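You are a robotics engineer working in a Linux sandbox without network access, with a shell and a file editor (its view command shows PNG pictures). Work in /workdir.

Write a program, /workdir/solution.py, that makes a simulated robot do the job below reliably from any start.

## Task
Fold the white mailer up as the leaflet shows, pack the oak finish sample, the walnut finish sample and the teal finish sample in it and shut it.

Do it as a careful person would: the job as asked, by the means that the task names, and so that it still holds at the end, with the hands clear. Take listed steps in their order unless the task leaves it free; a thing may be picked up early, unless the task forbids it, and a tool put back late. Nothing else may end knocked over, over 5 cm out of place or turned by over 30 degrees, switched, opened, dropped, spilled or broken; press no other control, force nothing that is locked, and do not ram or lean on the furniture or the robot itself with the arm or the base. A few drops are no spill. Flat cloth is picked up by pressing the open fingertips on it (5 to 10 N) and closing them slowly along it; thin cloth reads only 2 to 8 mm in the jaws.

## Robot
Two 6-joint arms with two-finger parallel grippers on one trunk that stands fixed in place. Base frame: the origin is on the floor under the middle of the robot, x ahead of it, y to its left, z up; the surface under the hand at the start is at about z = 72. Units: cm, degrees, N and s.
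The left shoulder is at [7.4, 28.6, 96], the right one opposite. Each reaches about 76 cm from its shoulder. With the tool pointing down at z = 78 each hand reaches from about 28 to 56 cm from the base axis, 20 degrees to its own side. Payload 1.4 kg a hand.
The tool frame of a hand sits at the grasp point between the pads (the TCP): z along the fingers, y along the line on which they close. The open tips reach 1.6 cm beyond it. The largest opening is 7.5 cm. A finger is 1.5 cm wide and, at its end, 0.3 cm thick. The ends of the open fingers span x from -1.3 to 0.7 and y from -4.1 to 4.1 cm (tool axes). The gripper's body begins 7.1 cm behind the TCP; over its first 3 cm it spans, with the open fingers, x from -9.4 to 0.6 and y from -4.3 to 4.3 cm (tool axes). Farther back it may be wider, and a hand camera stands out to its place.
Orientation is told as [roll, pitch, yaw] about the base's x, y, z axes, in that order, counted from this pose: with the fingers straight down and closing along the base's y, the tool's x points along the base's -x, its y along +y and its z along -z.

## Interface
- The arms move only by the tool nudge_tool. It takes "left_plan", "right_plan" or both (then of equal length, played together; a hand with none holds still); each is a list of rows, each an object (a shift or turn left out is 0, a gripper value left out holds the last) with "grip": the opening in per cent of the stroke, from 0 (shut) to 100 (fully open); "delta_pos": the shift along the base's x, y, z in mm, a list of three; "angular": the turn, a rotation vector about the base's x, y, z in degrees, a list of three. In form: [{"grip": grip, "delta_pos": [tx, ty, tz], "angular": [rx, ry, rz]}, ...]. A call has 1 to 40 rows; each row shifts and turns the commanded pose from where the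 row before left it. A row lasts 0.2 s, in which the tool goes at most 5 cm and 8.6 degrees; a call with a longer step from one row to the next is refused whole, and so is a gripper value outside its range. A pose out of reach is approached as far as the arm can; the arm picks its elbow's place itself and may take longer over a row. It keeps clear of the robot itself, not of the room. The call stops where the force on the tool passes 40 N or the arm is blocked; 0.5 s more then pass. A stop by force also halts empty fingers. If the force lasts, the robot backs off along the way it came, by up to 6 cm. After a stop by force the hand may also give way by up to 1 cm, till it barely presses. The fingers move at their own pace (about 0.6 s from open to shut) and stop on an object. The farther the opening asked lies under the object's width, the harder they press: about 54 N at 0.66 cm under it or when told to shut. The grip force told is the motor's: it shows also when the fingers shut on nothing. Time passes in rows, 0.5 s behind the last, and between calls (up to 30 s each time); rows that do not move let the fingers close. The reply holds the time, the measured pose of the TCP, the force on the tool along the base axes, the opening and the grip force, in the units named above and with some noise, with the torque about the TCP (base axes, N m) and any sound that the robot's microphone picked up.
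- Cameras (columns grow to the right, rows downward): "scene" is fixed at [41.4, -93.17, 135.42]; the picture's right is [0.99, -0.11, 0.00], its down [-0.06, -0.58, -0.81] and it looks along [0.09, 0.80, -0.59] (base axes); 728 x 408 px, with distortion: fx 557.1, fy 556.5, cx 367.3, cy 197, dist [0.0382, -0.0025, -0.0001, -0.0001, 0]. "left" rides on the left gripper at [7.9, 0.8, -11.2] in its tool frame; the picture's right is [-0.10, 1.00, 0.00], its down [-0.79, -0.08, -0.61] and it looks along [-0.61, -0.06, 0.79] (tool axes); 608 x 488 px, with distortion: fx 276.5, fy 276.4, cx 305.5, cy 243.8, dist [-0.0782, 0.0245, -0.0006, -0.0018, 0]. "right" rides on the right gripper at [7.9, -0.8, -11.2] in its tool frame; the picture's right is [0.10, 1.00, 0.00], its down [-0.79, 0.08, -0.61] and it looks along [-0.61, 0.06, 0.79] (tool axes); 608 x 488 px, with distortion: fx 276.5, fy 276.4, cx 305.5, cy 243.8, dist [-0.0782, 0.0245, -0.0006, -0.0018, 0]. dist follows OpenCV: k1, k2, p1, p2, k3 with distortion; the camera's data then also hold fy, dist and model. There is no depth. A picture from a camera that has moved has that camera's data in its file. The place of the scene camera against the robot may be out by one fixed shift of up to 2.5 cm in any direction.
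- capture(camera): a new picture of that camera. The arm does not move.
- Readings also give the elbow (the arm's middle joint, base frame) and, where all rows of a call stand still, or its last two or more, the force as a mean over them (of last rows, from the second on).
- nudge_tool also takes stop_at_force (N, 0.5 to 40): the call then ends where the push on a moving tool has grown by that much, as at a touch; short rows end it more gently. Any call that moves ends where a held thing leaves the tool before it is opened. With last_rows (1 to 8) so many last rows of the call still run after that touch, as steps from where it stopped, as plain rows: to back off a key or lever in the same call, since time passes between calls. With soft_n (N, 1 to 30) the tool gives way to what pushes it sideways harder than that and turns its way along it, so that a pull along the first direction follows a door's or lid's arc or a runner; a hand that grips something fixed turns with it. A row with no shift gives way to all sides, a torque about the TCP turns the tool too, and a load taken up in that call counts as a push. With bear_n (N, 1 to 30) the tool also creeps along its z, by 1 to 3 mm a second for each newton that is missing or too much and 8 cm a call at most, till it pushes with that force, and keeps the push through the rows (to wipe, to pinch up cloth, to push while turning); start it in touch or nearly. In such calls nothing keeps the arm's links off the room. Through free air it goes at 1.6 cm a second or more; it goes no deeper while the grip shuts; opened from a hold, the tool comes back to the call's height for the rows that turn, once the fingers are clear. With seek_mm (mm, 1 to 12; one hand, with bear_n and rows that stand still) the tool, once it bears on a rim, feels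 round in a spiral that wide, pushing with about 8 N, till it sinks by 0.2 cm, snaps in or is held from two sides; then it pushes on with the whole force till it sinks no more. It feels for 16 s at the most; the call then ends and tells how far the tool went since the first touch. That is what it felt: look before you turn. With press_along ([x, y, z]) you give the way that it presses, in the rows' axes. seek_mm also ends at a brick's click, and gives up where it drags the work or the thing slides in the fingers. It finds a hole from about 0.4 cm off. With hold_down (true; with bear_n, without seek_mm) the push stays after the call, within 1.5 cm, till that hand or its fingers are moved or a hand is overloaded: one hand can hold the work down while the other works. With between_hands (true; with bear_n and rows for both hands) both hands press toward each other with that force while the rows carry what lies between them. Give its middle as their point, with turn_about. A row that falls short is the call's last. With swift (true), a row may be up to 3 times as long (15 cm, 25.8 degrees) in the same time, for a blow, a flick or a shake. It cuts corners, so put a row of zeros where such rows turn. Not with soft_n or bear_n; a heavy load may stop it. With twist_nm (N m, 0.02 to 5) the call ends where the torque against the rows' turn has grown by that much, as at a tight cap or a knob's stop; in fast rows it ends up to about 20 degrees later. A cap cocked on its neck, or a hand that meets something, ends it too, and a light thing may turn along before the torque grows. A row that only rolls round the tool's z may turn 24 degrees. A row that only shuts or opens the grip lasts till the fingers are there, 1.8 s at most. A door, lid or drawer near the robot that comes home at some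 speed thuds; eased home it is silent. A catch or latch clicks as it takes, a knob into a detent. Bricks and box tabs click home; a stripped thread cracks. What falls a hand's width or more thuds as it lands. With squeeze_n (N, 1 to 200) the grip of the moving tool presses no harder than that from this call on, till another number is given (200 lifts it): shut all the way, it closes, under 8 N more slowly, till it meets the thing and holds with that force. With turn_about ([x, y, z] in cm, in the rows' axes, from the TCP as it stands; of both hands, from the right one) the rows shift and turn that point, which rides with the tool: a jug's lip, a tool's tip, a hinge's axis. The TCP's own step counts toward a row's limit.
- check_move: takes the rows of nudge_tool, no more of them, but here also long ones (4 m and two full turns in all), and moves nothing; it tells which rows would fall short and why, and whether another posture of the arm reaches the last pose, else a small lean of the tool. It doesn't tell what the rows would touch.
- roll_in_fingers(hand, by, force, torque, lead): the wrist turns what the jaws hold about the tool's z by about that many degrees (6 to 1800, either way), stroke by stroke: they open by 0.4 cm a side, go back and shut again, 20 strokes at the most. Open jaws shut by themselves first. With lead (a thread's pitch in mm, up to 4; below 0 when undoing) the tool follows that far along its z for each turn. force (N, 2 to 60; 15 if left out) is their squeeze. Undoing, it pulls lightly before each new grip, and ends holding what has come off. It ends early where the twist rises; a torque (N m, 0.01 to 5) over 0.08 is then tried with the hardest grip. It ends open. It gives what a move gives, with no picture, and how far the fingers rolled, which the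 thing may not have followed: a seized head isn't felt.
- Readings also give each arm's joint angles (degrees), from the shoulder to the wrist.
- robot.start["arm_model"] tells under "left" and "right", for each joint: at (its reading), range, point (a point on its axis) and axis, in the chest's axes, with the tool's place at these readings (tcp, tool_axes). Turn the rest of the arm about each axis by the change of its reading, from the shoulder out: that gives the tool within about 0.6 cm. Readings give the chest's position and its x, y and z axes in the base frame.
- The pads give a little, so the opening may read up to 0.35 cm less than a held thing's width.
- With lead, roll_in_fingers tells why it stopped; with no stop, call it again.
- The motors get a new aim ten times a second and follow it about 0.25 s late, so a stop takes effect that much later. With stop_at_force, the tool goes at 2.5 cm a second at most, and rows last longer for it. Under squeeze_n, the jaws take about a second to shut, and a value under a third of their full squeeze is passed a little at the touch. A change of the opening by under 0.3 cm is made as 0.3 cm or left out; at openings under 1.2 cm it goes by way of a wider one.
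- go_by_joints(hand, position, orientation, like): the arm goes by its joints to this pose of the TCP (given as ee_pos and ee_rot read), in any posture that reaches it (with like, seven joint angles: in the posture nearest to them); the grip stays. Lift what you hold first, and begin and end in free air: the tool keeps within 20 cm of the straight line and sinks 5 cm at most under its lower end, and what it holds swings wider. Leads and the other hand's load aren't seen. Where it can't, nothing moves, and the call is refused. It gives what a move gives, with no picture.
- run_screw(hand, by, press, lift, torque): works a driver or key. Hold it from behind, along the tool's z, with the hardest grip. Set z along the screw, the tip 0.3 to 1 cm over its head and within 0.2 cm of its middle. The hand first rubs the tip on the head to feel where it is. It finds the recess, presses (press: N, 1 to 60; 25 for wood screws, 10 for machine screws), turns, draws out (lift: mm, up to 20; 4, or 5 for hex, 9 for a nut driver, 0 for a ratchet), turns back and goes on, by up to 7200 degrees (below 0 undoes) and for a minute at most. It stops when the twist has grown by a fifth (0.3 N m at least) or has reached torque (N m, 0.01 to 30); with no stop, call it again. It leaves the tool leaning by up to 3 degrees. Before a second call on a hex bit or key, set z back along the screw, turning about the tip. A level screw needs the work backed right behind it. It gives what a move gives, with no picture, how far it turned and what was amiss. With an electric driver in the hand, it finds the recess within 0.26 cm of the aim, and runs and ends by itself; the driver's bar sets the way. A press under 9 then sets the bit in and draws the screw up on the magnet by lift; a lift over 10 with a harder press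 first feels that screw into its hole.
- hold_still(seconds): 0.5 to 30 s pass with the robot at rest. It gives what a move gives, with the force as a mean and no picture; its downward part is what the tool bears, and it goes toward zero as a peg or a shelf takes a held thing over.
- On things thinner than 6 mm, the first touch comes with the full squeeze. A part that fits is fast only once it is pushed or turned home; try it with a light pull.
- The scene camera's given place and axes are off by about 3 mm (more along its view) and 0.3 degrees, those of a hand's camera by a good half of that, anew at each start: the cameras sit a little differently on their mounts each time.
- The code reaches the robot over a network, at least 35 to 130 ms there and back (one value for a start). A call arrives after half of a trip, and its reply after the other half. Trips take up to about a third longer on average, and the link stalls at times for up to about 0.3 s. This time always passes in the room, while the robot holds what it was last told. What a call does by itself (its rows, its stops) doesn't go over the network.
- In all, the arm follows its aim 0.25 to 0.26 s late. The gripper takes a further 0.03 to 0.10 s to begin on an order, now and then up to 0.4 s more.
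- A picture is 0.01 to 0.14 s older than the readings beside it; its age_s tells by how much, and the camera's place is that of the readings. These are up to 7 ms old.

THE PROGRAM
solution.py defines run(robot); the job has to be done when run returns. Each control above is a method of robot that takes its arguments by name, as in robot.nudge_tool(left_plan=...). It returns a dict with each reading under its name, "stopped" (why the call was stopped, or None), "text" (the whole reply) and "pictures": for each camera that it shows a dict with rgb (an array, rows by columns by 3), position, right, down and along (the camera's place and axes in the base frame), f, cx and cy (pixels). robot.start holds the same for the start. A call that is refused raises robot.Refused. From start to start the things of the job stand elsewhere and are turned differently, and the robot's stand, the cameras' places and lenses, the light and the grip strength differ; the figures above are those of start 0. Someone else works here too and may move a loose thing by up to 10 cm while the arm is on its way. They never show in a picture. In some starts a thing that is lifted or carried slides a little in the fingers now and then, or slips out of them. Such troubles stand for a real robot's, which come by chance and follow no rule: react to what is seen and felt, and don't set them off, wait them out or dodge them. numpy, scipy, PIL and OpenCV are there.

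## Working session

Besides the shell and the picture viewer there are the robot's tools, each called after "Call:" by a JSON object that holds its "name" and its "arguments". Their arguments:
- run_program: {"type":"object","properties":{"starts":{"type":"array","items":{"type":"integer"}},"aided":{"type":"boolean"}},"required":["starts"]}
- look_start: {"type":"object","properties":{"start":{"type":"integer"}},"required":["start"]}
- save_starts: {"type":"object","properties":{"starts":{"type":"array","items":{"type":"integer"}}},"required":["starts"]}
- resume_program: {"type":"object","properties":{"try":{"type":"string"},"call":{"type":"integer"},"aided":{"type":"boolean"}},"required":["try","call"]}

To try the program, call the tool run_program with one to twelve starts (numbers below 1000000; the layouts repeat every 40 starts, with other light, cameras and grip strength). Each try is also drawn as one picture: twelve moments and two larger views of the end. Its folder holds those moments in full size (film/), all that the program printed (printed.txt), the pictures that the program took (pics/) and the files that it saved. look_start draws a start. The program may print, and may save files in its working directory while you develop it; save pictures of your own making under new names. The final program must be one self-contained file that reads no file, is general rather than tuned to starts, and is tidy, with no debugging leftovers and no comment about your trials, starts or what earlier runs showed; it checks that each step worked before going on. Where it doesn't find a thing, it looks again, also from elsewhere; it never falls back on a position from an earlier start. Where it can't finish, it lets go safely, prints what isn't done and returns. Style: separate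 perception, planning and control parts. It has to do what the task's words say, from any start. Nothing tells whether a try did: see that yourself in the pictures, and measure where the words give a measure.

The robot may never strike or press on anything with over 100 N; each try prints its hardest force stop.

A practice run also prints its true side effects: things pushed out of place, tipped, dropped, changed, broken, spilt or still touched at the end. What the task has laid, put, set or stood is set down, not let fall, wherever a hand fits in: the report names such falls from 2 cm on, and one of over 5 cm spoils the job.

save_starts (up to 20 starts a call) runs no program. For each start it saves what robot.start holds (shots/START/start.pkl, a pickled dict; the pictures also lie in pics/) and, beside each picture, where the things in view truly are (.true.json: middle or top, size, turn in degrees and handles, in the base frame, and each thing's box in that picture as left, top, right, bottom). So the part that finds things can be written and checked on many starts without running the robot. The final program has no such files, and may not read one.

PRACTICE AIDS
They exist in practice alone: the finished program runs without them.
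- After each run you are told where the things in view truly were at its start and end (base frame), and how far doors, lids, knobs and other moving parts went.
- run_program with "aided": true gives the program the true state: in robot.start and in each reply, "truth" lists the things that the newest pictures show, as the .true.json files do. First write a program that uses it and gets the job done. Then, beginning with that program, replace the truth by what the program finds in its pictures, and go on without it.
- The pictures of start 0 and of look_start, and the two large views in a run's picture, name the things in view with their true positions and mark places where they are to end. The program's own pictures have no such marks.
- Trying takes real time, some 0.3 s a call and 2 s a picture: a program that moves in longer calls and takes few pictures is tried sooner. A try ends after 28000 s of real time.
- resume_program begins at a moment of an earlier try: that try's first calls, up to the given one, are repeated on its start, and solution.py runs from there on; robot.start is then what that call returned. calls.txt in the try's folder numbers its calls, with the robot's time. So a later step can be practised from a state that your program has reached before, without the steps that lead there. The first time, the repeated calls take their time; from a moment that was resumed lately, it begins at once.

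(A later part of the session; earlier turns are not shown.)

```bash
cd /workdir; cat lib1.py; cat blank.py | head -60
```

```text
import numpy as np, time, pickle
from scipy.spatial.transform import Rotation as Rot
R0=np.diag([-1.,1,-1])
def rmat(rpy): return Rot.from_euler('xyz',rpy,degrees=True).as_matrix()@R0
def unit(v): v=np.array(v,float); return v/np.linalg.norm(v)
def rot(ax,deg): return Rot.from_rotvec(unit(ax)*deg,degrees=True).as_matrix()
def ori(yaw,lx=0,ly=0): return Rot.from_rotvec([-ly,lx,0],degrees=True).as_matrix()@rmat([0,0,yaw])
def cs(a): return np.cos(np.radians(a)),np.sin(np.radians(a))
def extra(r):
    return ' | '.join(l for l in r['text'].split('\n') if not l.startswith(('t:','left_','right_','chest','stops so far','left joints allow','right joints allow')))
def Hm(R=np.eye(3),p=(0,0,0)):
    T=np.eye(4);T[:3,:3]=R;T[:3,3]=p;return T
class Kin:
    K=np.array([80,80,80,12,10,10.])*100
    def __init__(s,m):
        J=[0,1,3,4,5,6];s.q0=np.array(m['at'])[J];s.lim=np.array(m['range'])[J]
        s.pt=np.array(m['point'])[J]+[0,0,96];s.ax=np.array([unit(m['axis'][j]) for j in J])
        s.T0=Hm(Rot.from_matrix(np.array(m['tool_axes']).T).as_matrix(),np.array(m['tcp'])+[0,0,96])
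    def chain(s,q):
        T=np.eye(4);P=[];A=[];Rs=Rot.from_rotvec(s.ax*(q-s.q0)[:,None],degrees=True).as_matrix()
        for i in range(6):
            P.append(T[:3,:3]@s.pt[i]+T[:3,3]);A.append(T[:3,:3]@s.ax[i]);T=T@Hm(Rs[i],s.pt[i]-Rs[i]@s.pt[i])
        return T@s.T0,np.array(P),np.array(A)
    def ik(s,T,q):
        for k in range(30):
            F,P,A=s.chain(q)
            e=np.r_[T[:3,3]-F[:3,3],20*Rot.from_matrix(T[:3,:3]@F[:3,:3].T).as_rotvec()]
            if np.linalg.norm(e)<0.01: break
            Jm=np.vstack([np.cross(A,F[:3,3]-P).T,20*A.T])
            d=np.degrees(np.linalg.solve(Jm.T@Jm+0.5*np.eye(6),Jm.T@e));d*=min(1,25/np.abs(d).max())
            q=np.clip(q+d,s.lim[:,0],s.lim[:,1])
        return q
    def shape(s,p,R,f,tip,q):
        q=s.ik(Hm(R,p),q);T,P,A=s.chain(q)
        D=s.chain(q+np.degrees(np.cross(A,tip-P)@f/s.K))[0]
        return p+D[:3,3]-T[:3,3],D[:3,:3]@T[:3,:3].T@R
def at(tip,R,g=0,side=None,f=None):
    """tip: place of the fingertip(s); side: direction (box frame) of the finger whose pad end is meant"""
    off=np.array([0,0,1.6])
    if side is not None: off[1]=np.sign(R[:,1]@np.array(side,float))*g/2
    return (np.array(tip,float)-R@off,R,g,None if f is None else (np.array(f,float),np.array(tip,float)))
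class Abort(Exception): pass
class B:
    def __init__(s,robot):
        s.fake=type(robot).__name__=='Fake'; s.r=robot; s.last=robot.start; s.want={}; s.A={}; s.kin={h:Kin(AM[h]) for h in ('left','right')}; s.pics=[]; s.rec=[]; s.T={}
        s.cmd={h:s.meas(h) for h in ('left','right')}; s.g={h:s.last[h+'_opening'] for h in s.cmd}
        s.note(robot.start); s.sync()
        if RESUME:
            s.cmd={h:(np.array(p),Rot.from_matrix(R).as_matrix()) for h,(p,R) in RESUME['cmd'].items()}
            if 'o' in RESUME: s.o=np.array(RESUME['o']);s.Q=rot([0,0,1],RESUME['hd']);s.g=dict(RESUME['g']);s.A=dict(RESUME['A'])
            if s.fake: robot.setcmd(s.cmd)
    def sync(s):
        m=s.T.get('white mailer')
        if m: s.o=np.array(list(m['centre'][:2])+[72.0]); s.Q=rot([0,0,1],m['yaw']+90)
    def meas(s,h): return np.array(s.last[h+'_ee_pos']),rmat(s.last[h+'_ee_rot'])
    def log(s,*a): print(*a,file=open('log.txt','a'))
    def note(s,r):
        s.now={}
        for t in r.get('truth',[]): s.T[t['name']]=t; s.now[t['name']]=t
    def ang(s,n): return s.T.get('white mailer '+n,{}).get('now',np.nan)
    def angles(s):
        m=s.now.get('white mailer',{})
        return (f"M{np.round(s.Q.T@(np.array(m['centre'])-s.o),1)} {m['yaw']:.0f} t{m['tilt']} " if m else '')+' '.join(''.join(w[0] for w in n.split()[2:])+'=%.0f'%t['now'] for n,t in sorted(s.now.items()) if 'now' in t and abs(t['now'])>=0.5)
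    def cap(s,*cs):
        for c in cs:
            r=s.r.capture(camera=c); s.note(r); s.pics.append((c,s.last,r))
            s.log('   pic',len(s.pics)-1,c,s.angles())
    def here(s,h,d=(0,0,0),g=None):
        p,R=s.cmd[h]; return (s.Q.T@(p-s.o)+d,s.Q.T@R,s.g[h] if g is None else g,None)
    def go(s,tag='',v=3.5,w=8.0,wait=0,world=False,free=None,**kw):
        tg={h:kw.pop(k) for h,k in (('left','L'),('right','R')) if k in kw}
        tg={h:(t if isinstance(t,list) else [t]) for h,t in tg.items()}
        if not world: s.lt=dict(getattr(s,'lt',{}),**{h:t[-1] for h,t in tg.items()})
        else: s.lt={h:t for h,t in getattr(s,'lt',{}).items() if h not in tg}
        rows={h:[] for h in tg}
        for k in range(max(len(t) for t in tg.values())):
            n=1;D={}
            for h,ts in tg.items():
                q,Q,g,f=ts[min(k,len(ts)-1)]
                if not world: q,Q=s.o+s.Q@q,s.Q@Q
                s.want[h]=(q,Q)
                if f is not None: q,Q=s.kin[h].shape(q,Q,s.Q@f[0],s.o+s.Q@f[1],np.delete(s.last[h+'_joint angles'],2))
                p,R=s.cmd[h]
                rv=Rot.from_matrix(Q@R.T).as_rotvec(degrees=True)
                n=max(n,int(np.ceil(np.linalg.norm(q-p)/v)),int(np.ceil(np.linalg.norm(rv)/w)))
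                D[h]=(q-p,rv,s.g[h],g); s.cmd[h]=(q,Q); s.g[h]=g
            for h in tg:
                d,rv,g0,g=D[h]
                rows[h]+=[dict(delta_pos=(d*10/n).tolist(),angular=(rv/n).tolist(),grip=float(np.clip((g0+(g-g0)*(i+1)/n)/0.075,0,100))) for i in range(n)]
        for h in tg: rows[h]+=[{'delta_pos':[0,0,0]}]*wait
        n=len(next(iter(rows.values())))
        if s.fake: s.r.tag=tag; s.r.obst=None if free is None else {k:v@s.Q.T+s.o for k,v in slabs(s.A).items() if k not in free.split()}
        for i in range(0,n,40):
            s.last=r=s.r.nudge_tool(**{h+'_plan':rows[h][i:i+40] for h in tg},**kw); s.note(r)
            if r['stopped'] or 'short by' in r['text']: break
        s.rec.append((tag,{h:s.meas(h) for h in s.cmd} if r['stopped'] else dict(s.cmd),r,dict(o=s.o.tolist(),hd=float(heading(s)),g={h:float(g) for h,g in s.g.items()},A=dict(s.A))))
        s.log(tag,'t',r['t'],s.angles(),extra(r))
        for h in tg:
            p,R=s.meas(h)
            s.log('     ',h[0],np.round(s.Q.T@(p+R[:,2]*1.6-s.o),1),'e',np.round(s.Q.T@(p+1.6*R[:,2]-s.want[h][0]-1.6*s.want[h][1][:,2]),1),'F',r[h+'_force'],'o',r[h+'_opening'],r[h+'_finger_force'])
        if r['stopped']: s.cmd={h:s.meas(h) for h in s.cmd}
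        if 'short by' in r['text'] or r['stopped'] and tag not in ('hold','touch') and 'left the tool' not in r['text']: raise Abort
        if 'left the tool' in r['text']:
            t=r['text'];r=dict(s.go(tag,v,w,wait,False,free,**{h[0].upper():t for h,t in s.lt.items()},**kw));r['text']+=t
        return r
    def save(s): pickle.dump(s.pics,open('log.pkl','wb'));pickle.dump(s.rec,open('rec.pkl','wb'))
def run(robot):
    b=B(robot)
    try: main(b)
    except Abort: b.cap('scene','left','right')
    finally: b.save()
AM={'left': {'at': [45.83, 20.93, 0.0, 90.2, 68.76, 90.23, 45.78], 'range': [[-148.0, 173.0], [-88.0, 118.0], [0.0, 0.0], [2.0, 175.0], [-88.0, 88.0], [2.0, 178.0], [-118.0, 118.0]], 'point': [[6.0, 30.0, -4.09], [7.39, 28.56, 0.0], [7.39, 28.56, 0.0], [13.96, 21.8, 24.66], [31.39, 3.86, 21.43], [34.16, 1.02, 14.04], [31.42, 3.85, 10.5]], 'axis': [[0.0, 0.0, -1.0], [0.7172, 0.6968, 0.0], [0.0, 0.0, 0.0], [0.7172, 0.6968, 0.0], [0.7172, 0.6968, 0.0], [0.6968, -0.7172, 0.002], [-0.0043, -0.0013, 1.0]], 'slides': [False, False, False, False, False, False, False], 'tcp': [27.08, 3.88, -2.62], 'tool_axes': [[-1.0, 0.0009, -0.0043], [0.0009, 1.0, 0.0013], [0.0043, 0.0013, -1.0]]}, 'right': {'at': [11.76, 7.69, 0.0, 102.08, 70.19, 89.71, 11.87], 'range': [[-148.0, 173.0], [-88.0, 118.0], [0.0, 0.0], [2.0, 175.0], [-88.0, 88.0], [2.0, 178.0], [-118.0, 118.0]], 'point': [[6.0, -30.0, -4.09], [7.96, -29.59, 0.0], [7.96, -29.59, 0.0], [11.42, -28.87, 26.16], [35.98, -23.76, 23.52], [39.85, -22.95, 16.12], [35.98, -23.74, 12.59]], 'axis': [[0.0, 0.0, 1.0], [-0.2038, 0.979, 0.0], [0.0, 0.0, 0.0], [-0.2038, 0.979, 0.0], [-0.2038, 0.979, 0.0], [-0.979, -0.2038, -0.0006], [-0.0004, 0.0051, -1.0]], 'slides': [False, False, False, False, False, False, False], 'tcp': [31.57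, -23.66, -0.51], 'tool_axes': [[-1.0, 0.002, 0.0004], [0.002, 1.0, 0.0051], [-0.0004, 0.0051, -1.0]]}}

Z=np.array([0,0,1.])
HN=dict(L='left',R='right')
def dz(b,H):
    p,R=b.meas(HN[H]);q,Q=b.want[HN[H]];return p[2]+1.6*R[2,2]-q[2]-1.6*Q[2,2]
def hold(b,H,xy,P,N=20,g=0,z0=6):
    b.go('hold0',**{H:[at([*xy,z0],P,g),at([*xy,1.8],P,g)]})
    for k in range(2):
        if not b.go('hold',**{H:[at([*xy,0.3],P,g),at([*xy,0.3],P,g,f=-N*Z)]},v=0.7)['stopped']: break
    return lambda f=np.zeros(3):at([*xy,0.3],P,g,f=f-N*Z)
def lift(b,H,hinge,n,L,P,name,hd,g=0,F=4.5,up=1.0,top=40,tries=1,v=1.5,cf=0.3,k_=3):
    n=np.array(n,float);t=0.25 if g==0 else 0;O='R' if H=='L' else 'L'
    A=lambda r,z,f=None:at(np.array(hinge,float)+n*(r+t)+Z*z,P,g,n,f)
    def arc(a,F,up): c,s=cs(a);return A(L*c,L*s,-F*(n*c+Z*s)+up*(Z*c-n*s))
    for k in range(tries):
        b.go('over',**{H:[A(L+1,3.5),A(L+1,1.3)]})
        b.go('down',**{H:A(L+1,-0.5)},v=0.7)
        b.go('push',**{H:A(L,0,-F*n-4*Z),O:hd(cf*F*n)},v=1.0)
        for a in np.linspace(0,top,3*k_+1)[1:].reshape(-1,3): b.go('rise',**{H:[arc(x,F,up) for x in a]},v=v)
        b.go('ease',**{H:arc(top,-3,1),O:hd()},v=1.5)
        b.log('RES',k,name,[b.ang(m) for m in name])
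        if b.fake or sum(b.ang(m) for m in name)>8: return True
        b.go('back',**{H:A(L+1.3,5)})
def pol(hinge,n,a,r,off=0):
    """point at radius r on a flap (flat direction n) turned up by a, off toward its outer face"""
    c,s=cs(a);n=np.array(n,float);return np.array(hinge,float)+0.15*Z+r*(n*c+Z*s)+off*(n*s-Z*c)
def tipe(b,H):
    p,R=b.meas(HN[H]);q,Q=b.want[HN[H]];return b.Q.T@(p+1.6*R[:,2]-q-1.6*Q[:,2])
def flick(b,H,hinge,n,L,P,hd,top,F=7.5,v=1.5,tries=4,ff=0.3):
    n=np.array(n,float);O='R' if H=='L' else 'L'
    A=lambda r,z,f=None:at(np.array(hinge,float)+n*r+Z*z,P,7.5,n,f)
    def arc(a,F,up): c,s=cs(a);return A(L*c,L*s,-F*(n*c+Z*s)+up*(Z*c-n*s))
    for k in range(tries):
        b.go('over',**{H:[A(L+1.3,3.5),A(L+1.3,1.3)]})
        b.go('down',**{H:A(L+1.3,-0.5)},v=0.7)
        b.go('push',**{H:A(L,0,-F*n-0.6*F*Z),O:hd(ff*F*n)},v=1.0)
        b.go('rise',**{H:[arc(a,F,1) for a in np.arange(np.degrees(2/L),top+1,np.degrees(1.4/L))]},v=v)
        c,s=cs(top);e=tipe(b,H)@(n*c+Z*s)
        b.log('RES',k,round(e,2))
        b.go('ease',**{H:arc(top,-3,1),O:hd()},v=1.5)
        if b.fake or e>-1.3: return True
        b.go('back',**{H:[A(L+1.3,max(5,L*s)),A(L+1.3,5)]})
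def tipm(b,H):
    p,R=b.meas(HN[H]);return b.Q.T@(p+1.6*R[:,2]-b.o)
def swing(b,H,hinge,n,a0,a1,r,pose,F0,Fmax,tag='sw',u=Z,step=14,off=0.4,v=1.5,free=None,ax=lambda a:0):
    """push a flap round its hinge; the push follows the angle that the fingertip has reached"""
    n=np.array(n,float);u=np.array(u,float);hinge=np.array(hinge,float);a=a0;F=F0;cr=0;stall=0
    rr=r if callable(r) else (lambda a:r)
    for k in range(24):
        t=min(a+step,a1);c,s=cs(t);cm,sm=cs((a+t)/2)
        p=hinge+(rr(t)+cr)*(n*c+u*s)+off*(n*s-u*c)+ax(t)
        b.go(tag,**{H:at(p,pose(t),f=F*(u*cm-n*sm)*(not b.fake))},v=v,free=free)
        d=(p if b.fake else tipm(b,H))-hinge;rm=np.hypot(d@n,d@u);am=(np.degrees(np.arctan2(d@u,d@n)+off/rm)+60)%360-60
        lag=np.radians(t-am)*rm;stall=stall+1 if F>=Fmax and am<a+2 else 0
        F=np.clip(F+1.2*lag,0,Fmax);cr=np.clip(cr+0.6*(rr(am)-rm),-1.5,1.5);a=am
        b.log('   am %.0f rm %.1f F %.1f'%(am,rm,F))
        if a>=a1-3 or stall>=1: break
    return a
J1=dict(L=np.array([6,30,96.]),R=np.array([6,-30,96.]))
def reach(H,p,R,rmax=50.5):
    d=unit((J1[H]-p)*[1,1,0])
    for a in range(0,60,2):
        Q=rot(np.cross(Z,d),a)@R
        if np.linalg.norm(p+Q@[-4.35,0,-25.65]-J1[H])<rmax: break
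    return Q
def heading(b): return np.degrees(np.arctan2(b.Q[1,0],b.Q[0,0]))
def stroke(b,c1,turn,N=4.5):
    c0=b.o.copy();c1=np.array([*c1,72.]);b.Q=np.eye(3);b.o=np.zeros(3);T={};n=8
    for H,sg in (('L',1),('R',-1)):
        P=[c0+(c1-c0)*t+rot(Z,turn*(t-.5))@[0,sg*11,0.3] for t in np.linspace(0,1,n+1)]
        T[H]=(P,[reach(H,p,ori(0,0,sg*12)) for p in P])
    W=lambda i,z=0,f=None:{H:at(P[i]+Z*z,R[i],f=None if f is None else f*unit(P[max(i,1)]-P[max(i,1)-1])-N*Z) for H,(P,R) in T.items()}
    seq=lambda *ws:{H:[w[H] for w in ws] for H in T}
    b.go('over',**seq(W(0,8),W(0,1.5)))
    b.go('down',**seq(W(0),W(0,0,0)),v=0.8)
    b.go('drag',**seq(*[W(i,0,0.4*N) for i in range(n+1)]),v=2,wait=1)
    goal={H:T[H][0][n].copy() for H in T}
    for k in range(3):
        e={H:(goal[H]-T[H][0][n]-tipe(b,H))*[1,1,0] for H in T}
        if max(map(np.linalg.norm,e.values()))<0.4: break
        for H in T: T[H][0][n]+=e[H]*1.2
        b.go('fix',**seq(W(n,0,0.4*N)),v=1,wait=1)
    for H in T: T[H][0][n]=goal[H]
    b.go('up',**seq(W(n,0,0),W(n,1.5),W(n,6)),v=2.5)
    b.cap('scene');b.sync()
def place(b,xy,hd):
    for k in range(4):
        turn=hd-heading(b);n=int(np.ceil(abs(turn)/66))
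        if abs(turn)<7 and np.linalg.norm(b.o[:2]-xy)<1.5: break
        c=np.array(xy,float) if n<=1 else np.array([xy[0],max(xy[1]+7,b.o[1])])
        stroke(b,c,turn/max(n,1))
        if b.fake: b.r.T['white mailer'].update(centre=[*c,72.1],yaw=b.r.T['white mailer']['yaw']+turn/max(n,1));b.sync()
def lean(a,d,yaw):
    """lean by a toward direction d (deg); yaw counted from d"""
    c,s=cs(d);return ori(d+yaw,a*c,a*s)
def _rect(x0,x1,y0,y1): return [(x0,y0),(x1,y0),(x1,y1),(x0,y1)]
def _panels():
    P={'base':(None,None,None,_rect(-5.65,5.65,-9.83,9.83)),
       'fw':('base',(-1,0),5.65,_rect(-12.13,-5.65,-9.49,9.49)),
       'bw':('base',(1,0),5.65,_rect(5.65,12.12,-9.49,9.49)),
       'lid':('bw',(1,0),12.12,_rect(12.12,23.12,-8.75,8.75)),
       'tuck':('lid',(1,0),23.12,[(23.12,-8.35),(26.9,-8.35),(28.15,-7.8),(28.75,-7),(28.97,-6.1),(28.97,6.1),(28.75,7),(28.15,7.8),(26.9,8.35),(23.12,8.35)])}
    for k,s in (('l',1),('r',-1)):
        ear=[(11.87,9.49),(11.7,12.3),(10.28,14.8),(6.4,14.8),(5.95,14.6),(5.9,9.49)]
        P[k+'fe']=('fw',(0,s),9.49,[(-x,s*y) for x,y in ear])
        P[k+'be']=('bw',(0,s),9.49,[(x,s*y) for x,y in ear])
        P[k+'ow']=('base',(0,s),9.83,_rect(-5.79,5.79,s*9.83,s*16.33))
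        P[k+'wt']=(k+'ow',(0,s),16.33,_rect(-5.35,5.35,s*16.33,s*17.0))
        P[k+'iw']=(k+'wt',(0,s),17.0,[(-5.35,s*17.0),(5.35,s*17.0),(5.08,s*23.36),(-5.08,s*23.36)])
        P[k+'lw']=('lid',(0,s),8.75,[(x,s*y) for y,x in [(8.75,22.48),(14.37,20.45),(14.37,17.05),(13.27,15.33),(12.1,14.0),(10.55,12.82),(8.75,12.42)]])
    return P
PANELS=_panels()
def frames(A):
    T={'base':np.eye(4)}
    for k,(par,n,d,_) in PANELS.items():
        if par:
            n=np.array([*n,0.]);R=rot(np.cross(n,[0,0,1]),A.get(k,0));p=n*d+[0,0,.15]
            T[k]=T[par]@Hm(R,p-R@p)
    return T
def slabs(A):
    T=frames(A)
    return {k:np.array([[x,y,z,1] for x,y in PANELS[k][3] for z in (0,.3)])@T[k][:3].T for k in T}
```

```bash
cd /workdir; cat e7.py; echo ------; cat pb.py; echo -----; cat pc.py
```

```text
def walls(b):
    X=np.array([1.,0,0]);y=-3.5
    HL=lambda l:lean(l,np.interp(l,[15,50],[-4,5]),-90)
    FP=ori(-102,-11,5)
    b.go('park',R=at([-15,y,7],FP,7.5,-X),L=at([10.3,0,8],HL(57)))
    hd=hold(b,'L',(10.3,0),HL(57),12)
    if not flick(b,'R',[5.65,y,0],-X,17.78,FP,hd,42,ff=0.2): raise Abort
    HB=[5.65,y,0];HF=[-5.65,y,0]
    P=lambda l:lean(l,170,90)
    b.go('out',R=[at([-14,y,14],P(10)),at([-15,y,3],P(35)),at([-13.5,y,1.0],P(42)),at([-10.7,y,1.2],P(42))],v=2.5)
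    ru=lambda a:np.interp(a,[5,30,80,120],[16.3,16,12,10.5]);pu=lambda a:P(np.interp(a,[5,60,100,140],[42,50,45,40]))
    up=lambda a:(pol(HB,-X,a,ru(a),0.4),pu(a))
    b.go('up',R=[at(*up(a)) for a in np.arange(8,80,7)],v=2.5)
    swing(b,'R',HB,-X,76,134,ru,pu,3,5,step=12,v=2.5)
    b.note(b.r.hold_still(seconds=6))
    b.go('dn',R=[at(*up(a)) for a in np.arange(124,66,-7)],v=2.5)
    lt=lambda a:at(pol([5.65,0,0],-X,a,np.interp(a,[0,50,90],[4.65,11,13]),-0.15),HL(np.interp(a,[0,40,90],[22,25,50])))
    b.go('rel',L=[at([10.3,0,0.3],HL(57)),at([10.5,0,4],HL(55)),lt(90)],v=2)
    As=np.arange(75,0,-7.)
    b.go('rock',L=[lt(a) for a in As],R=[at(up(a-9)[0]*[1,1,0]+Z*max(1.3,up(a-9)[0][2]),up(a-9)[1]) for a in As[:-1]]+[at([-10.6,y,1.3],P(42))],v=1.5)
    H2=lean(22,0,-90)
    b.go('hold',L=[at([1,0,0.3],H2),at([1,0,0.3],H2,f=-19*Z)],v=0.7)
    b.cap('scene');b.sync()
    pf=lambda a:P(np.interp(a,[30,60,110,140],[42,30,32,38]))
    swing(b,'R',HF,-X,20,148,lambda a:np.interp(a,[30,140],[5.2,4.8]),pf,5.5,8.5,step=16)
    b.note(b.r.hold_still(seconds=15));b.log(b.angles())
    b.go('rel',R=[at(pol(HF,-X,a,4.8,0.4),pf(a)) for a in np.arange(140,69,-10)]+[at([-9.5,y,4],P(40)),at([-8.5,0,1.2],P(50)),at([-6.5,0,1.0],P(50))],v=2.5)
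    b.A=dict(fw=84,bw=62)
    b.go('rel',L=[at([1,0,0.3],H2),at([2,0,3],H2),at([4,0,12],H2)],v=2.5)
    S=lambda l:lean(l,5,-90)
    b.go('over',L=[at([8,0,24],ori(-80,15,22)),at([21,0,24],ori(-80,25,25)),at([20,0,14],ori(-82,42,15)),at([14,0,8],S(55))],v=4.5,free='fw')
    pb=lambda a:S(np.interp(a,[60,140],[55,25]))
    swing(b,'L',[5.65,0,0],X,58,148,7.3,pb,2.5,5,step=16)
    b.cap('scene');b.note(b.r.hold_still(seconds=20));b.log(b.angles())
    b.go('rel',L=[at(pol([5.65,0,0],X,a,7.3,0.4),pb(a)) for a in np.arange(140,65,-10)]+[at([13,0,8],S(45))],v=2.5)
    b.go('rel',R=[at([-9,0,2],P(48)),at([-13,y,12],P(20))],v=2.5)
    b.cap('scene');b.sync();b.log(b.angles())
    b.A=dict(fw=84,bw=80)
    b.go('away',R=at([30,-30,92],ori(0),0),world=True)
    b.go('away',L=[at([16,0,26],ori(-80,20,25)),at([-2,0,26],ori(-85,0,25)),at([-7,8,17],ori(-90,-6,22))],free='')
def main(b): walls(b)
------
X=np.array([1.,0,0]);Y=np.array([0,1.,0])
def side(s,psi,lo,lr=0): return ori(-s*psi,-lr,s*lo)
def gripfront(b,s,lo,fw):
    H='L' if s>0 else 'R';p=pol([-5.65,s*5,0],-X,fw,3.4);P=lambda t:rot(Y,-t)@side(s,90,lo)
    t=90-fw;up=-P(t)[:,2]
    b.go('g0',**{H:[at(p+[-1,s*4,12],P(t),5),at(p+up*5,P(t),5),at(p,P(t),5)]},v=2.5,free='fw')
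    b.go('g1',**{H:at(p,P(t),0)},wait=3,squeeze_n=25)
    p=np.array([-5.65,s*5,3.55])
    return lambda N=0,f=np.zeros(3),t=0:at(p,P(t),0,f=f-N*Z)
def carry(b,H,hd,xy,head,n=12):
    o0=b.o.copy();h0=heading(b);o1=np.array([*xy,72.]);W=[]
    p,R,g,f=hd(1.5)
    for t in np.linspace(0,1,n+1):
        Q=rot(Z,h0+(head-h0)*t);o=o0+(o1-o0)*min(1,t*1.5)
        W.append((b.Q.T@(o+Q@p-b.o),b.Q.T@Q@R,0,(f[0],b.Q.T@(o+Q@f[1]-b.o))))
    b.go('carry',**{H:W},v=1.5,w=5,wait=2);b.o=o;b.Q=Q
    if b.fake: b.r.T['white mailer'].update(centre=[*xy,72.1],yaw=head-90)
def letgo(b,s,hd,lo):
    H='L' if s>0 else 'R';p,R,g,f=hd()
    b.go('open',**{H:[(p,R,0,None),(p,R,3,None)]},wait=2)
    b.go('off',**{H:[(p-R[:,2]*5,R,3,None),(p+[-1,s*6,12],R,3,None)]},free='fw')
def ear(b,s,e):
    H='L' if s>0 else 'R';k='lr'[s<0]+('be' if e>0 else 'fe');n=s*Y;u=-e*X
    hinge=np.array([e*(6.1 if e>0 else 5.65),s*9.49,0])
    ax=lambda a:Z*(np.interp(a,[30,100],[1.8,3.8]) if e>0 else 3)
    if e>0: pose=lambda a:lean(57,s*np.interp(a,[0,45,90,140],[85,92,112,128]),-s*90)
    else: pose=lambda a:side(s,75,37,10)
    p=hinge+4.1*n-2.2*u+ax(0)
    b.go('e0',**{H:[at(p+6*n+[-2,0,5],pose(0)),at(p+4.5*n+[0,0,1],pose(0)),at(p,pose(0))]},free='row lbe rbe' if e>0 else '')
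    a=swing(b,H,hinge,n,0,150,4.0,pose,1.2,3.0,k,u=u,off=0.8,step=25,free=k,ax=ax)
    b.note(b.r.hold_still(seconds=4));b.A[k]=78
    P=lambda a:at(hinge+4*(n*cs(a)[0]+u*cs(a)[1])+0.9*(n*cs(a)[1]-u*cs(a)[0])+ax(max(a,100)),pose(max(a,90)))
    b.go('e1',**{H:[P(a) for a in (125,100,75,60)]},v=2.5,free=k)
    b.go('e2',**{H:at([0,s*18,7 if e>0 else 10],pose(90))},free=k)
def right_back(b,s):
    H='L' if s>0 else 'R';P=lean(48,s*103,-s*90);k='lr'[s<0]
    W=lambda a,y=11.8:at(pol([5.65,s*y,0],X,a,11,1.1),P)
    b.go('rb0',**{H:[at([3,s*18,11],P),W(52,18),W(52)]},free='' if not b.fake else k+'lw lid')
    b.go('rb1',**{H:[W(a) for a in (64,75,86,98)]},v=2,wait=2,free=k+'lw')
    b.go('rb2',**{H:[W(76),W(76,18)]},v=2.5,free=k+'lw')
def holder(s,lo):
    p=np.array([-5.65,s*5,3.55]);P=side(s,90,lo);c=np.array([0,s*9.83,0])
    def hd(N=12,roll=0):
        Q=rot(X,-s*roll);return at(c+Q@(p-c),Q@P,0,f=-N*Z)
    return hd
def sideflap(b,s,hd):
    H,O=('L','R')[::s];n=s*Y;HG=[0,s*9.83,0];k='lr'[s<0];fl=' '.join(k+x for x in ('ow','wt','iw','be','fe'))
    P=lambda lo,lr=0:ori(0,-lr,s*lo)
    b.go('s0',**{H:[at([0,s*27,9],P(38)),at([0,s*26,3],P(42))]},free='')
    b.go('tilt',**{O:[hd(2),hd(2,10)],H:at([0,s*26,1.2],P(42))},v=1.5,w=3,wait=1)
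    b.go('under',**{H:at([0,s*21,1.2],P(42))},v=2)
    b.go('hold',**{O:[hd(2),hd()]},v=1.2,w=3,wait=1);b.track()
    up=lambda a:at(pol(HG,n,a,np.interp(a,[8,60],[11.2,10.8]),0.4),P(np.interp(a,[8,50,90],[42,48,30]),np.interp(a,[30,90],[0,26])))
    b.go('up',**{H:[up(a) for a in np.arange(10,51,10)]},v=2.5,free=fl)
    b.go('up',**{H:[up(a) for a in np.arange(60,91,10)]},v=2.5,free=fl)
    C=np.array([0,s*9.5,6.65])
    def over(t,r,g,F):
        c,sn=cs(t);return at(C+r*(Z*c-n*sn)+0.4*(n*c+Z*sn),P(np.interp(t,[0,80],[30,0]),32),g,-n,f=F*(-n*c-Z*sn))
    for t,r,g,F in ((20,4.3,3,2),(45,4.3,5,3),(70,4.3,6.5,3),(95,4.3,6.5,3)):
        b.go('roll',**{H:over(t,r,g,F)},v=1.5,free=fl)
    for yi,z,g,F in ((5.6,5,5.5,3),(6.5,3.6,4.2,2),(7.8,2.6,2.6,1)):
        b.go('vee',**{H:at([0.3,s*yi,z],P(0,33),g,-n,f=-F*Z)},v=1.0,free=fl)
def palm(s,F,g,z=7.4,l=51,px=-3.8,y=8.9):
    R=ori(0,-l,0);c=np.array([px,s*y,z]);return (c-R@[0.6,0,-7.1],R,g,(-F*Z,c))
def lock(b,s):
    H='L' if s>0 else 'R';k='lr'[s<0];fl=' '.join(k+x for x in ('ow','wt','iw','be','fe'))+' base';nf=not b.fake
    P=ori(0,-33,0)
    b.go('low',**{H:at([0.5,s*8.7,0.9],P,3.2)},v=1,wait=1,free=fl)
    b.go('pinch',**{H:at([0.5,s*9.4,0.9],P,0)},v=1,wait=5,squeeze_n=200,free=fl)
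    b.go('palm',**{H:[at([0.5,s*9.4,0.9],P,1.5)]*3+[palm(s,0,1.5,8.3,y=9.3)]},v=1,w=4,wait=1,free=fl)
    for F in (8,15,22,28):
        r=b.go('hold',**{H:palm(s,F*nf,0,y=9.3)},v=0.7,w=3,wait=3,squeeze_n=4,free=fl)
        if 'click' in r['text']: return True
def grabbed(b,s):
    h='left' if s>0 else 'right';p,R=b.meas(h);p,R=b.Q.T@(p-b.o),b.Q.T@R;c=np.array([0,s*9.83,0])
    def hd(N=12,roll=0):
        Q=rot(X,-s*roll);q=c+Q@(p-c);return (q,Q@R,0,(-N*Z,q))
    def track():
        q,Q=b.meas(h);yaw=Rot.from_matrix(Q@R.T).as_euler('xyz',degrees=True)[2]
        b.Q=rot(Z,yaw);b.o=(q-b.Q@p)*[1,1,0]+72*Z;b.log('track',b.angles(),heading(b))
    b.track=track
    return hd
def poke(b,s):
    H='L' if s>0 else 'R';P=lean(42,s*125,-s*90);k='lr'[s<0]
    b.go('pk0',**{H:at([2.5,s*13,12],P)},free=k+'lw')
    b.go('pk1',**{H:at([6,s*13,12],P,f=1.5*X)},v=1.5,wait=1,free=k+'lw')
    b.go('pk2',**{H:at([2.5,s*13,12],P)},v=2,free=k+'lw')
-----
def flat(s,psi,l=65): return lean(l,s*(90+psi),s*-180+0)@np.eye(3) if 0 else rot(Z,s*psi)@ori(0,0,s*l)
def wing(b,s,dwell=8):
    H='L' if s>0 else 'R';k='lr'[s<0]+'lw';n=s*Y;u=-X
    pose=lambda a:flat(s,np.interp(a,[0,45,90,165],[15,35,30,60]))
    def W(a,F,off=0.5):
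        c,sn=cs(a);hinge=np.array([np.interp(a,[0,25,70,110],[5.65,5.0,5.1,5.9]),s*8.75,12.6]);r=np.interp(a,[0,30,110,140],[3.8,4.6,4.6,4.2])
        return at(hinge+r*(n*c+u*sn)+off*(n*sn-u*c),pose(a),f=F*(u*c-n*sn)*(not b.fake))
    p=W(0,0,2.4)
    b.go('w0',**{H:[at([3,s*20,13],pose(0)),at([8,s*17,12.6],pose(0)),p]},free='')
    for A in ((0,15,30),(45,60),(75,90),(105,120),(135,150),(160,)): b.go(k,**{H:[W(a,2.3) for a in A]},v=1.5,free=k)
    b.note(b.r.hold_still(seconds=dwell));b.log('dwell',b.angles());b.A[k]=88
    b.go('w1',**{H:[W(a,0,1) for a in (150,125,100,75)]},v=2.5,free=k)
    b.go('w2',**{H:at([-1,s*15,14],pose(70))},free=k)
def unwall(b,s):
    H='L' if s>0 else 'R';h=HN[H];p,R=b.meas(h);p,R=b.Q.T@(p-b.o),b.Q.T@R
    b.go('un0',**{H:(p,R,0,None)},v=1,w=3,wait=1)
    b.go('un1',**{H:[(p,R,3,None)]},wait=2)
    b.go('un2',**{H:[(p+[0,0,5],R,3,None),(p+[-1,s*5,10],flat(s,45,50),3,None)]},v=2.5,free='low liw lwt row riw rwt lbe lfe rbe rfe')
def corner(b,s):
    H='L' if s>0 else 'R';P=ori(0,-54,0);p=np.array([-1.6,s*9.5,4.8])
    b.go('c0',**{H:[at(p+[-4,s*5,8],P,3.5),at(p+[-1.5,0,5],P,3.5),at(p,P,3.5)]},v=2.5,free='low liw lwt row riw rwt lbe lfe rbe rfe')
    b.go('c1',**{H:at(p,P,0)},wait=4,squeeze_n=30)
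    return grabbed(b,s)
def frame(z,x): z=unit(z);x=unit(x-z*(x@z));return np.column_stack([x,np.cross(z,x),z])
def sample(b,name,level):
    c=[(36.9,-24.5),(45.8,-25),(54.8,-25.6)][level];yaw=86;R=rot(Z,yaw)@ori(0,-35,0)
    p=np.array([c[0],c[1],73.9])
    b.go('p0',R=[at(p+12*Z,R,7.3),at(p+3*Z,R,7.3)],world=True)
    b.cap('right')
    b.go('p1',R=at(p,R,7.3),world=True,v=1.5,wait=1)
    b.go('p2',R=at(p,R,0),world=True,wait=4,squeeze_n=25)
    b.go('p3',R=at(p+9*Z,R,0),world=True)
    P=ori(0,-35,0);q=np.array([0.7,-1,0.3+1.6*level+0.5])
    b.go('p4',R=[at([-2,-16,10],ori(30,-25,-10),0),at([-0.5,-1,10],P,0),at(q+1.2*Z,P,0)],free='')
    b.go('p5',R=at(q,P,0,f=-2*Z),v=0.7,wait=1)
    b.go('p6',R=at(q,P,6.8),wait=3)
    b.go('p7',R=[at([-0.5,-1,10],P,6.8),at([-2,-16,11],ori(30,-25,-10),7)],free='')
    b.cap('left');b.log(name,b.now.get(name+' finish sample'))
def tuck(b):
    C=np.array([5.65,0,17.65]);U=lambda a:-X*cs(a)[1]+Z*cs(a)[0];nf=not b.fake
    def pose(a): c,s=cs(np.interp(a,[0,50],[56,42]));z=-c*U(a)+s*Y;return frame(z,-U(a))
    W=lambda a,g,d=0:at(C+3.9*U(a)-3.5*Y-d*pose(a)[:,2]+Z*np.interp(a,[0,90],[0.5,1.0]),pose(a),g)
    b.go('t0',R=[at([0,-18,22],pose(10),4),W(0,4,7),W(0,4)],v=2.5,free='tuck')
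    b.go('t1',R=W(0,0),wait=4,squeeze_n=20)
    for a in (30,60): b.go('t2',R=[W(a-20,0),W(a-10,0),W(a,0)],w=5,free='tuck')
    b.go('t2',R=[W(70,0),W(80,0)],w=5,wait=2,free='tuck')
    bias=nf*(tipm(b,'R')-(C+3.9*U(80)-3.5*Y))*[0,0,1];b.log('bias',bias)
    P=pose(78);g=2.4;h=C-3.5*Y+0.3*X+bias
    Q=lambda a,F,g=g,r=4.1,am=None:at(h+r*U(a)-0.15*U(a+90),P,g,Z,f=F*U((a if am is None else am)+90)*nf)
    b.go('t3',R=[Q(82,3,0.8),Q(84,5)],v=0.6,wait=1,free='tuck',squeeze_n=200)
    a=82;F=5.5
    for k in range(12):
        t=min(a+15,160);b.go('tuck',R=Q(t,F,am=(a+t)/2),v=0.8,wait=1,free='tuck lid')
        p,R=b.meas('right');d=b.Q.T@(p+R@[0,np.sign(R[2,1])*g/2,1.6]-b.o)-h
        am=np.degrees(np.arctan2(-d[0],d[2]))%360 if nf else t;rm=np.hypot(d[0],d[2]);stall=F>=11 and am<a+2
        F=np.clip(F+2*np.radians(t-am)*rm,0,11);a=am;b.log('   am %.0f rm %.1f F %.1f'%(am,rm,F))
        if a>=152 or stall: break
    b.note(b.r.hold_still(seconds=8));b.log('dwell',b.angles());b.A['tuck']=88
    b.go('t5',R=[Q(a,0) for a in (130,105,85)],v=1.5,free='tuck')
    p,R,g,f=Q(85,0);b.go('t6',R=(p-R[:,2]*6,R,g,None),free='tuck')
def shut(b):
    C=np.array([5.65,0,6.65]);U=lambda a:-X*cs(a)[1]+Z*cs(a)[0];P=flat(1,35,52);nf=not b.fake
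    lo=-np.sign(P[2,1]);fl='lid fw'
    def top(a,pre=0,F=2):
        c=C+11.15*U(a)+1*Y;t=C+9.2*U(a)-U(a+90)*0.15;k=np.clip((a-46)/12,0,1)
        p=(1-k)*(c-P@[0.65,lo*0.8,-0.6])+k*(t-P@[0.3,lo*0.25,1.6])
        return (p,P,0,(nf*(F*U(a+90)-pre*U(a)),c))
    up=lambda w,d:(w[0]+d,w[1],w[2],None)
    T=lambda x,z,F=0:at([x,-0.5,z+1+1.2*nf],lean(55,-116,-95),f=F*X*nf)
    b.go('h0',R=[T(-8,8),T(-7.5,4.5),T(-6.2,4.2)],L=[up(top(0),[-4,6,5]),up(top(0),[0,0,2.5])],free='fw',squeeze_n=200)
    b.cap('left','right')
    b.go('h1',L=top(0,4,0),v=1,wait=1,free=fl+' fw')
    for A in ((5,10,15),(20,25,30),(35,40,45)):
        b.A['lid']=A[-1];b.go('lid',L=[top(a,np.interp(a,[15,45],[4,1])) for a in A],v=1,free=fl)
    b.cap('left','right')
    def K(a,t,F,r=3.8,off=0.15):
        return at(C+11*U(a)+r*U(a+t)-off*U(a+t+90)+[0,-0.5,2.2*nf+0.5],lean(55,-116,-95),f=F*U(a+t+90)*nf)
    b.A['lid']=52;b.go('rise',R=[T(-8.5,5),T(-9,10.5)],L=[top(45,1),top(50)],v=1.5,free=fl)
    b.go('in',R=[K(49,80,0,off=2.2),K(49,80,1),K(49,92,3.5)],v=1,wait=1,free=fl+' tuck')
    b.go('in',R=[K(49,104,5),K(49,115,6)],v=1,wait=1,free=fl+' tuck')
    b.cap('left','right')
    for a,t in ((56,115),(62,112),(68,106)):
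        b.A['lid']=a;b.go('lid',L=top(a,0,3),R=K(a,t,5,3.4),v=1,wait=1,free=fl+' fw tuck')
    b.cap('left','right')
    b.go('out',R=[K(68,100,0,3,1),T(-9,10)],v=1.5)
    b.go('lid',L=[top(a) for a in (78,84,90)],v=1,wait=1)
    for F in (6,12,20): b.go('hold',L=top(90,0,F),v=0.7,wait=2)
    b.note(b.r.hold_still(seconds=5))
    b.go('up',L=[top(90,0,0),up(top(90),[0,0,9])],v=1.5)
    b.note(b.r.hold_still(seconds=10));b.cap('left','right','scene')
```

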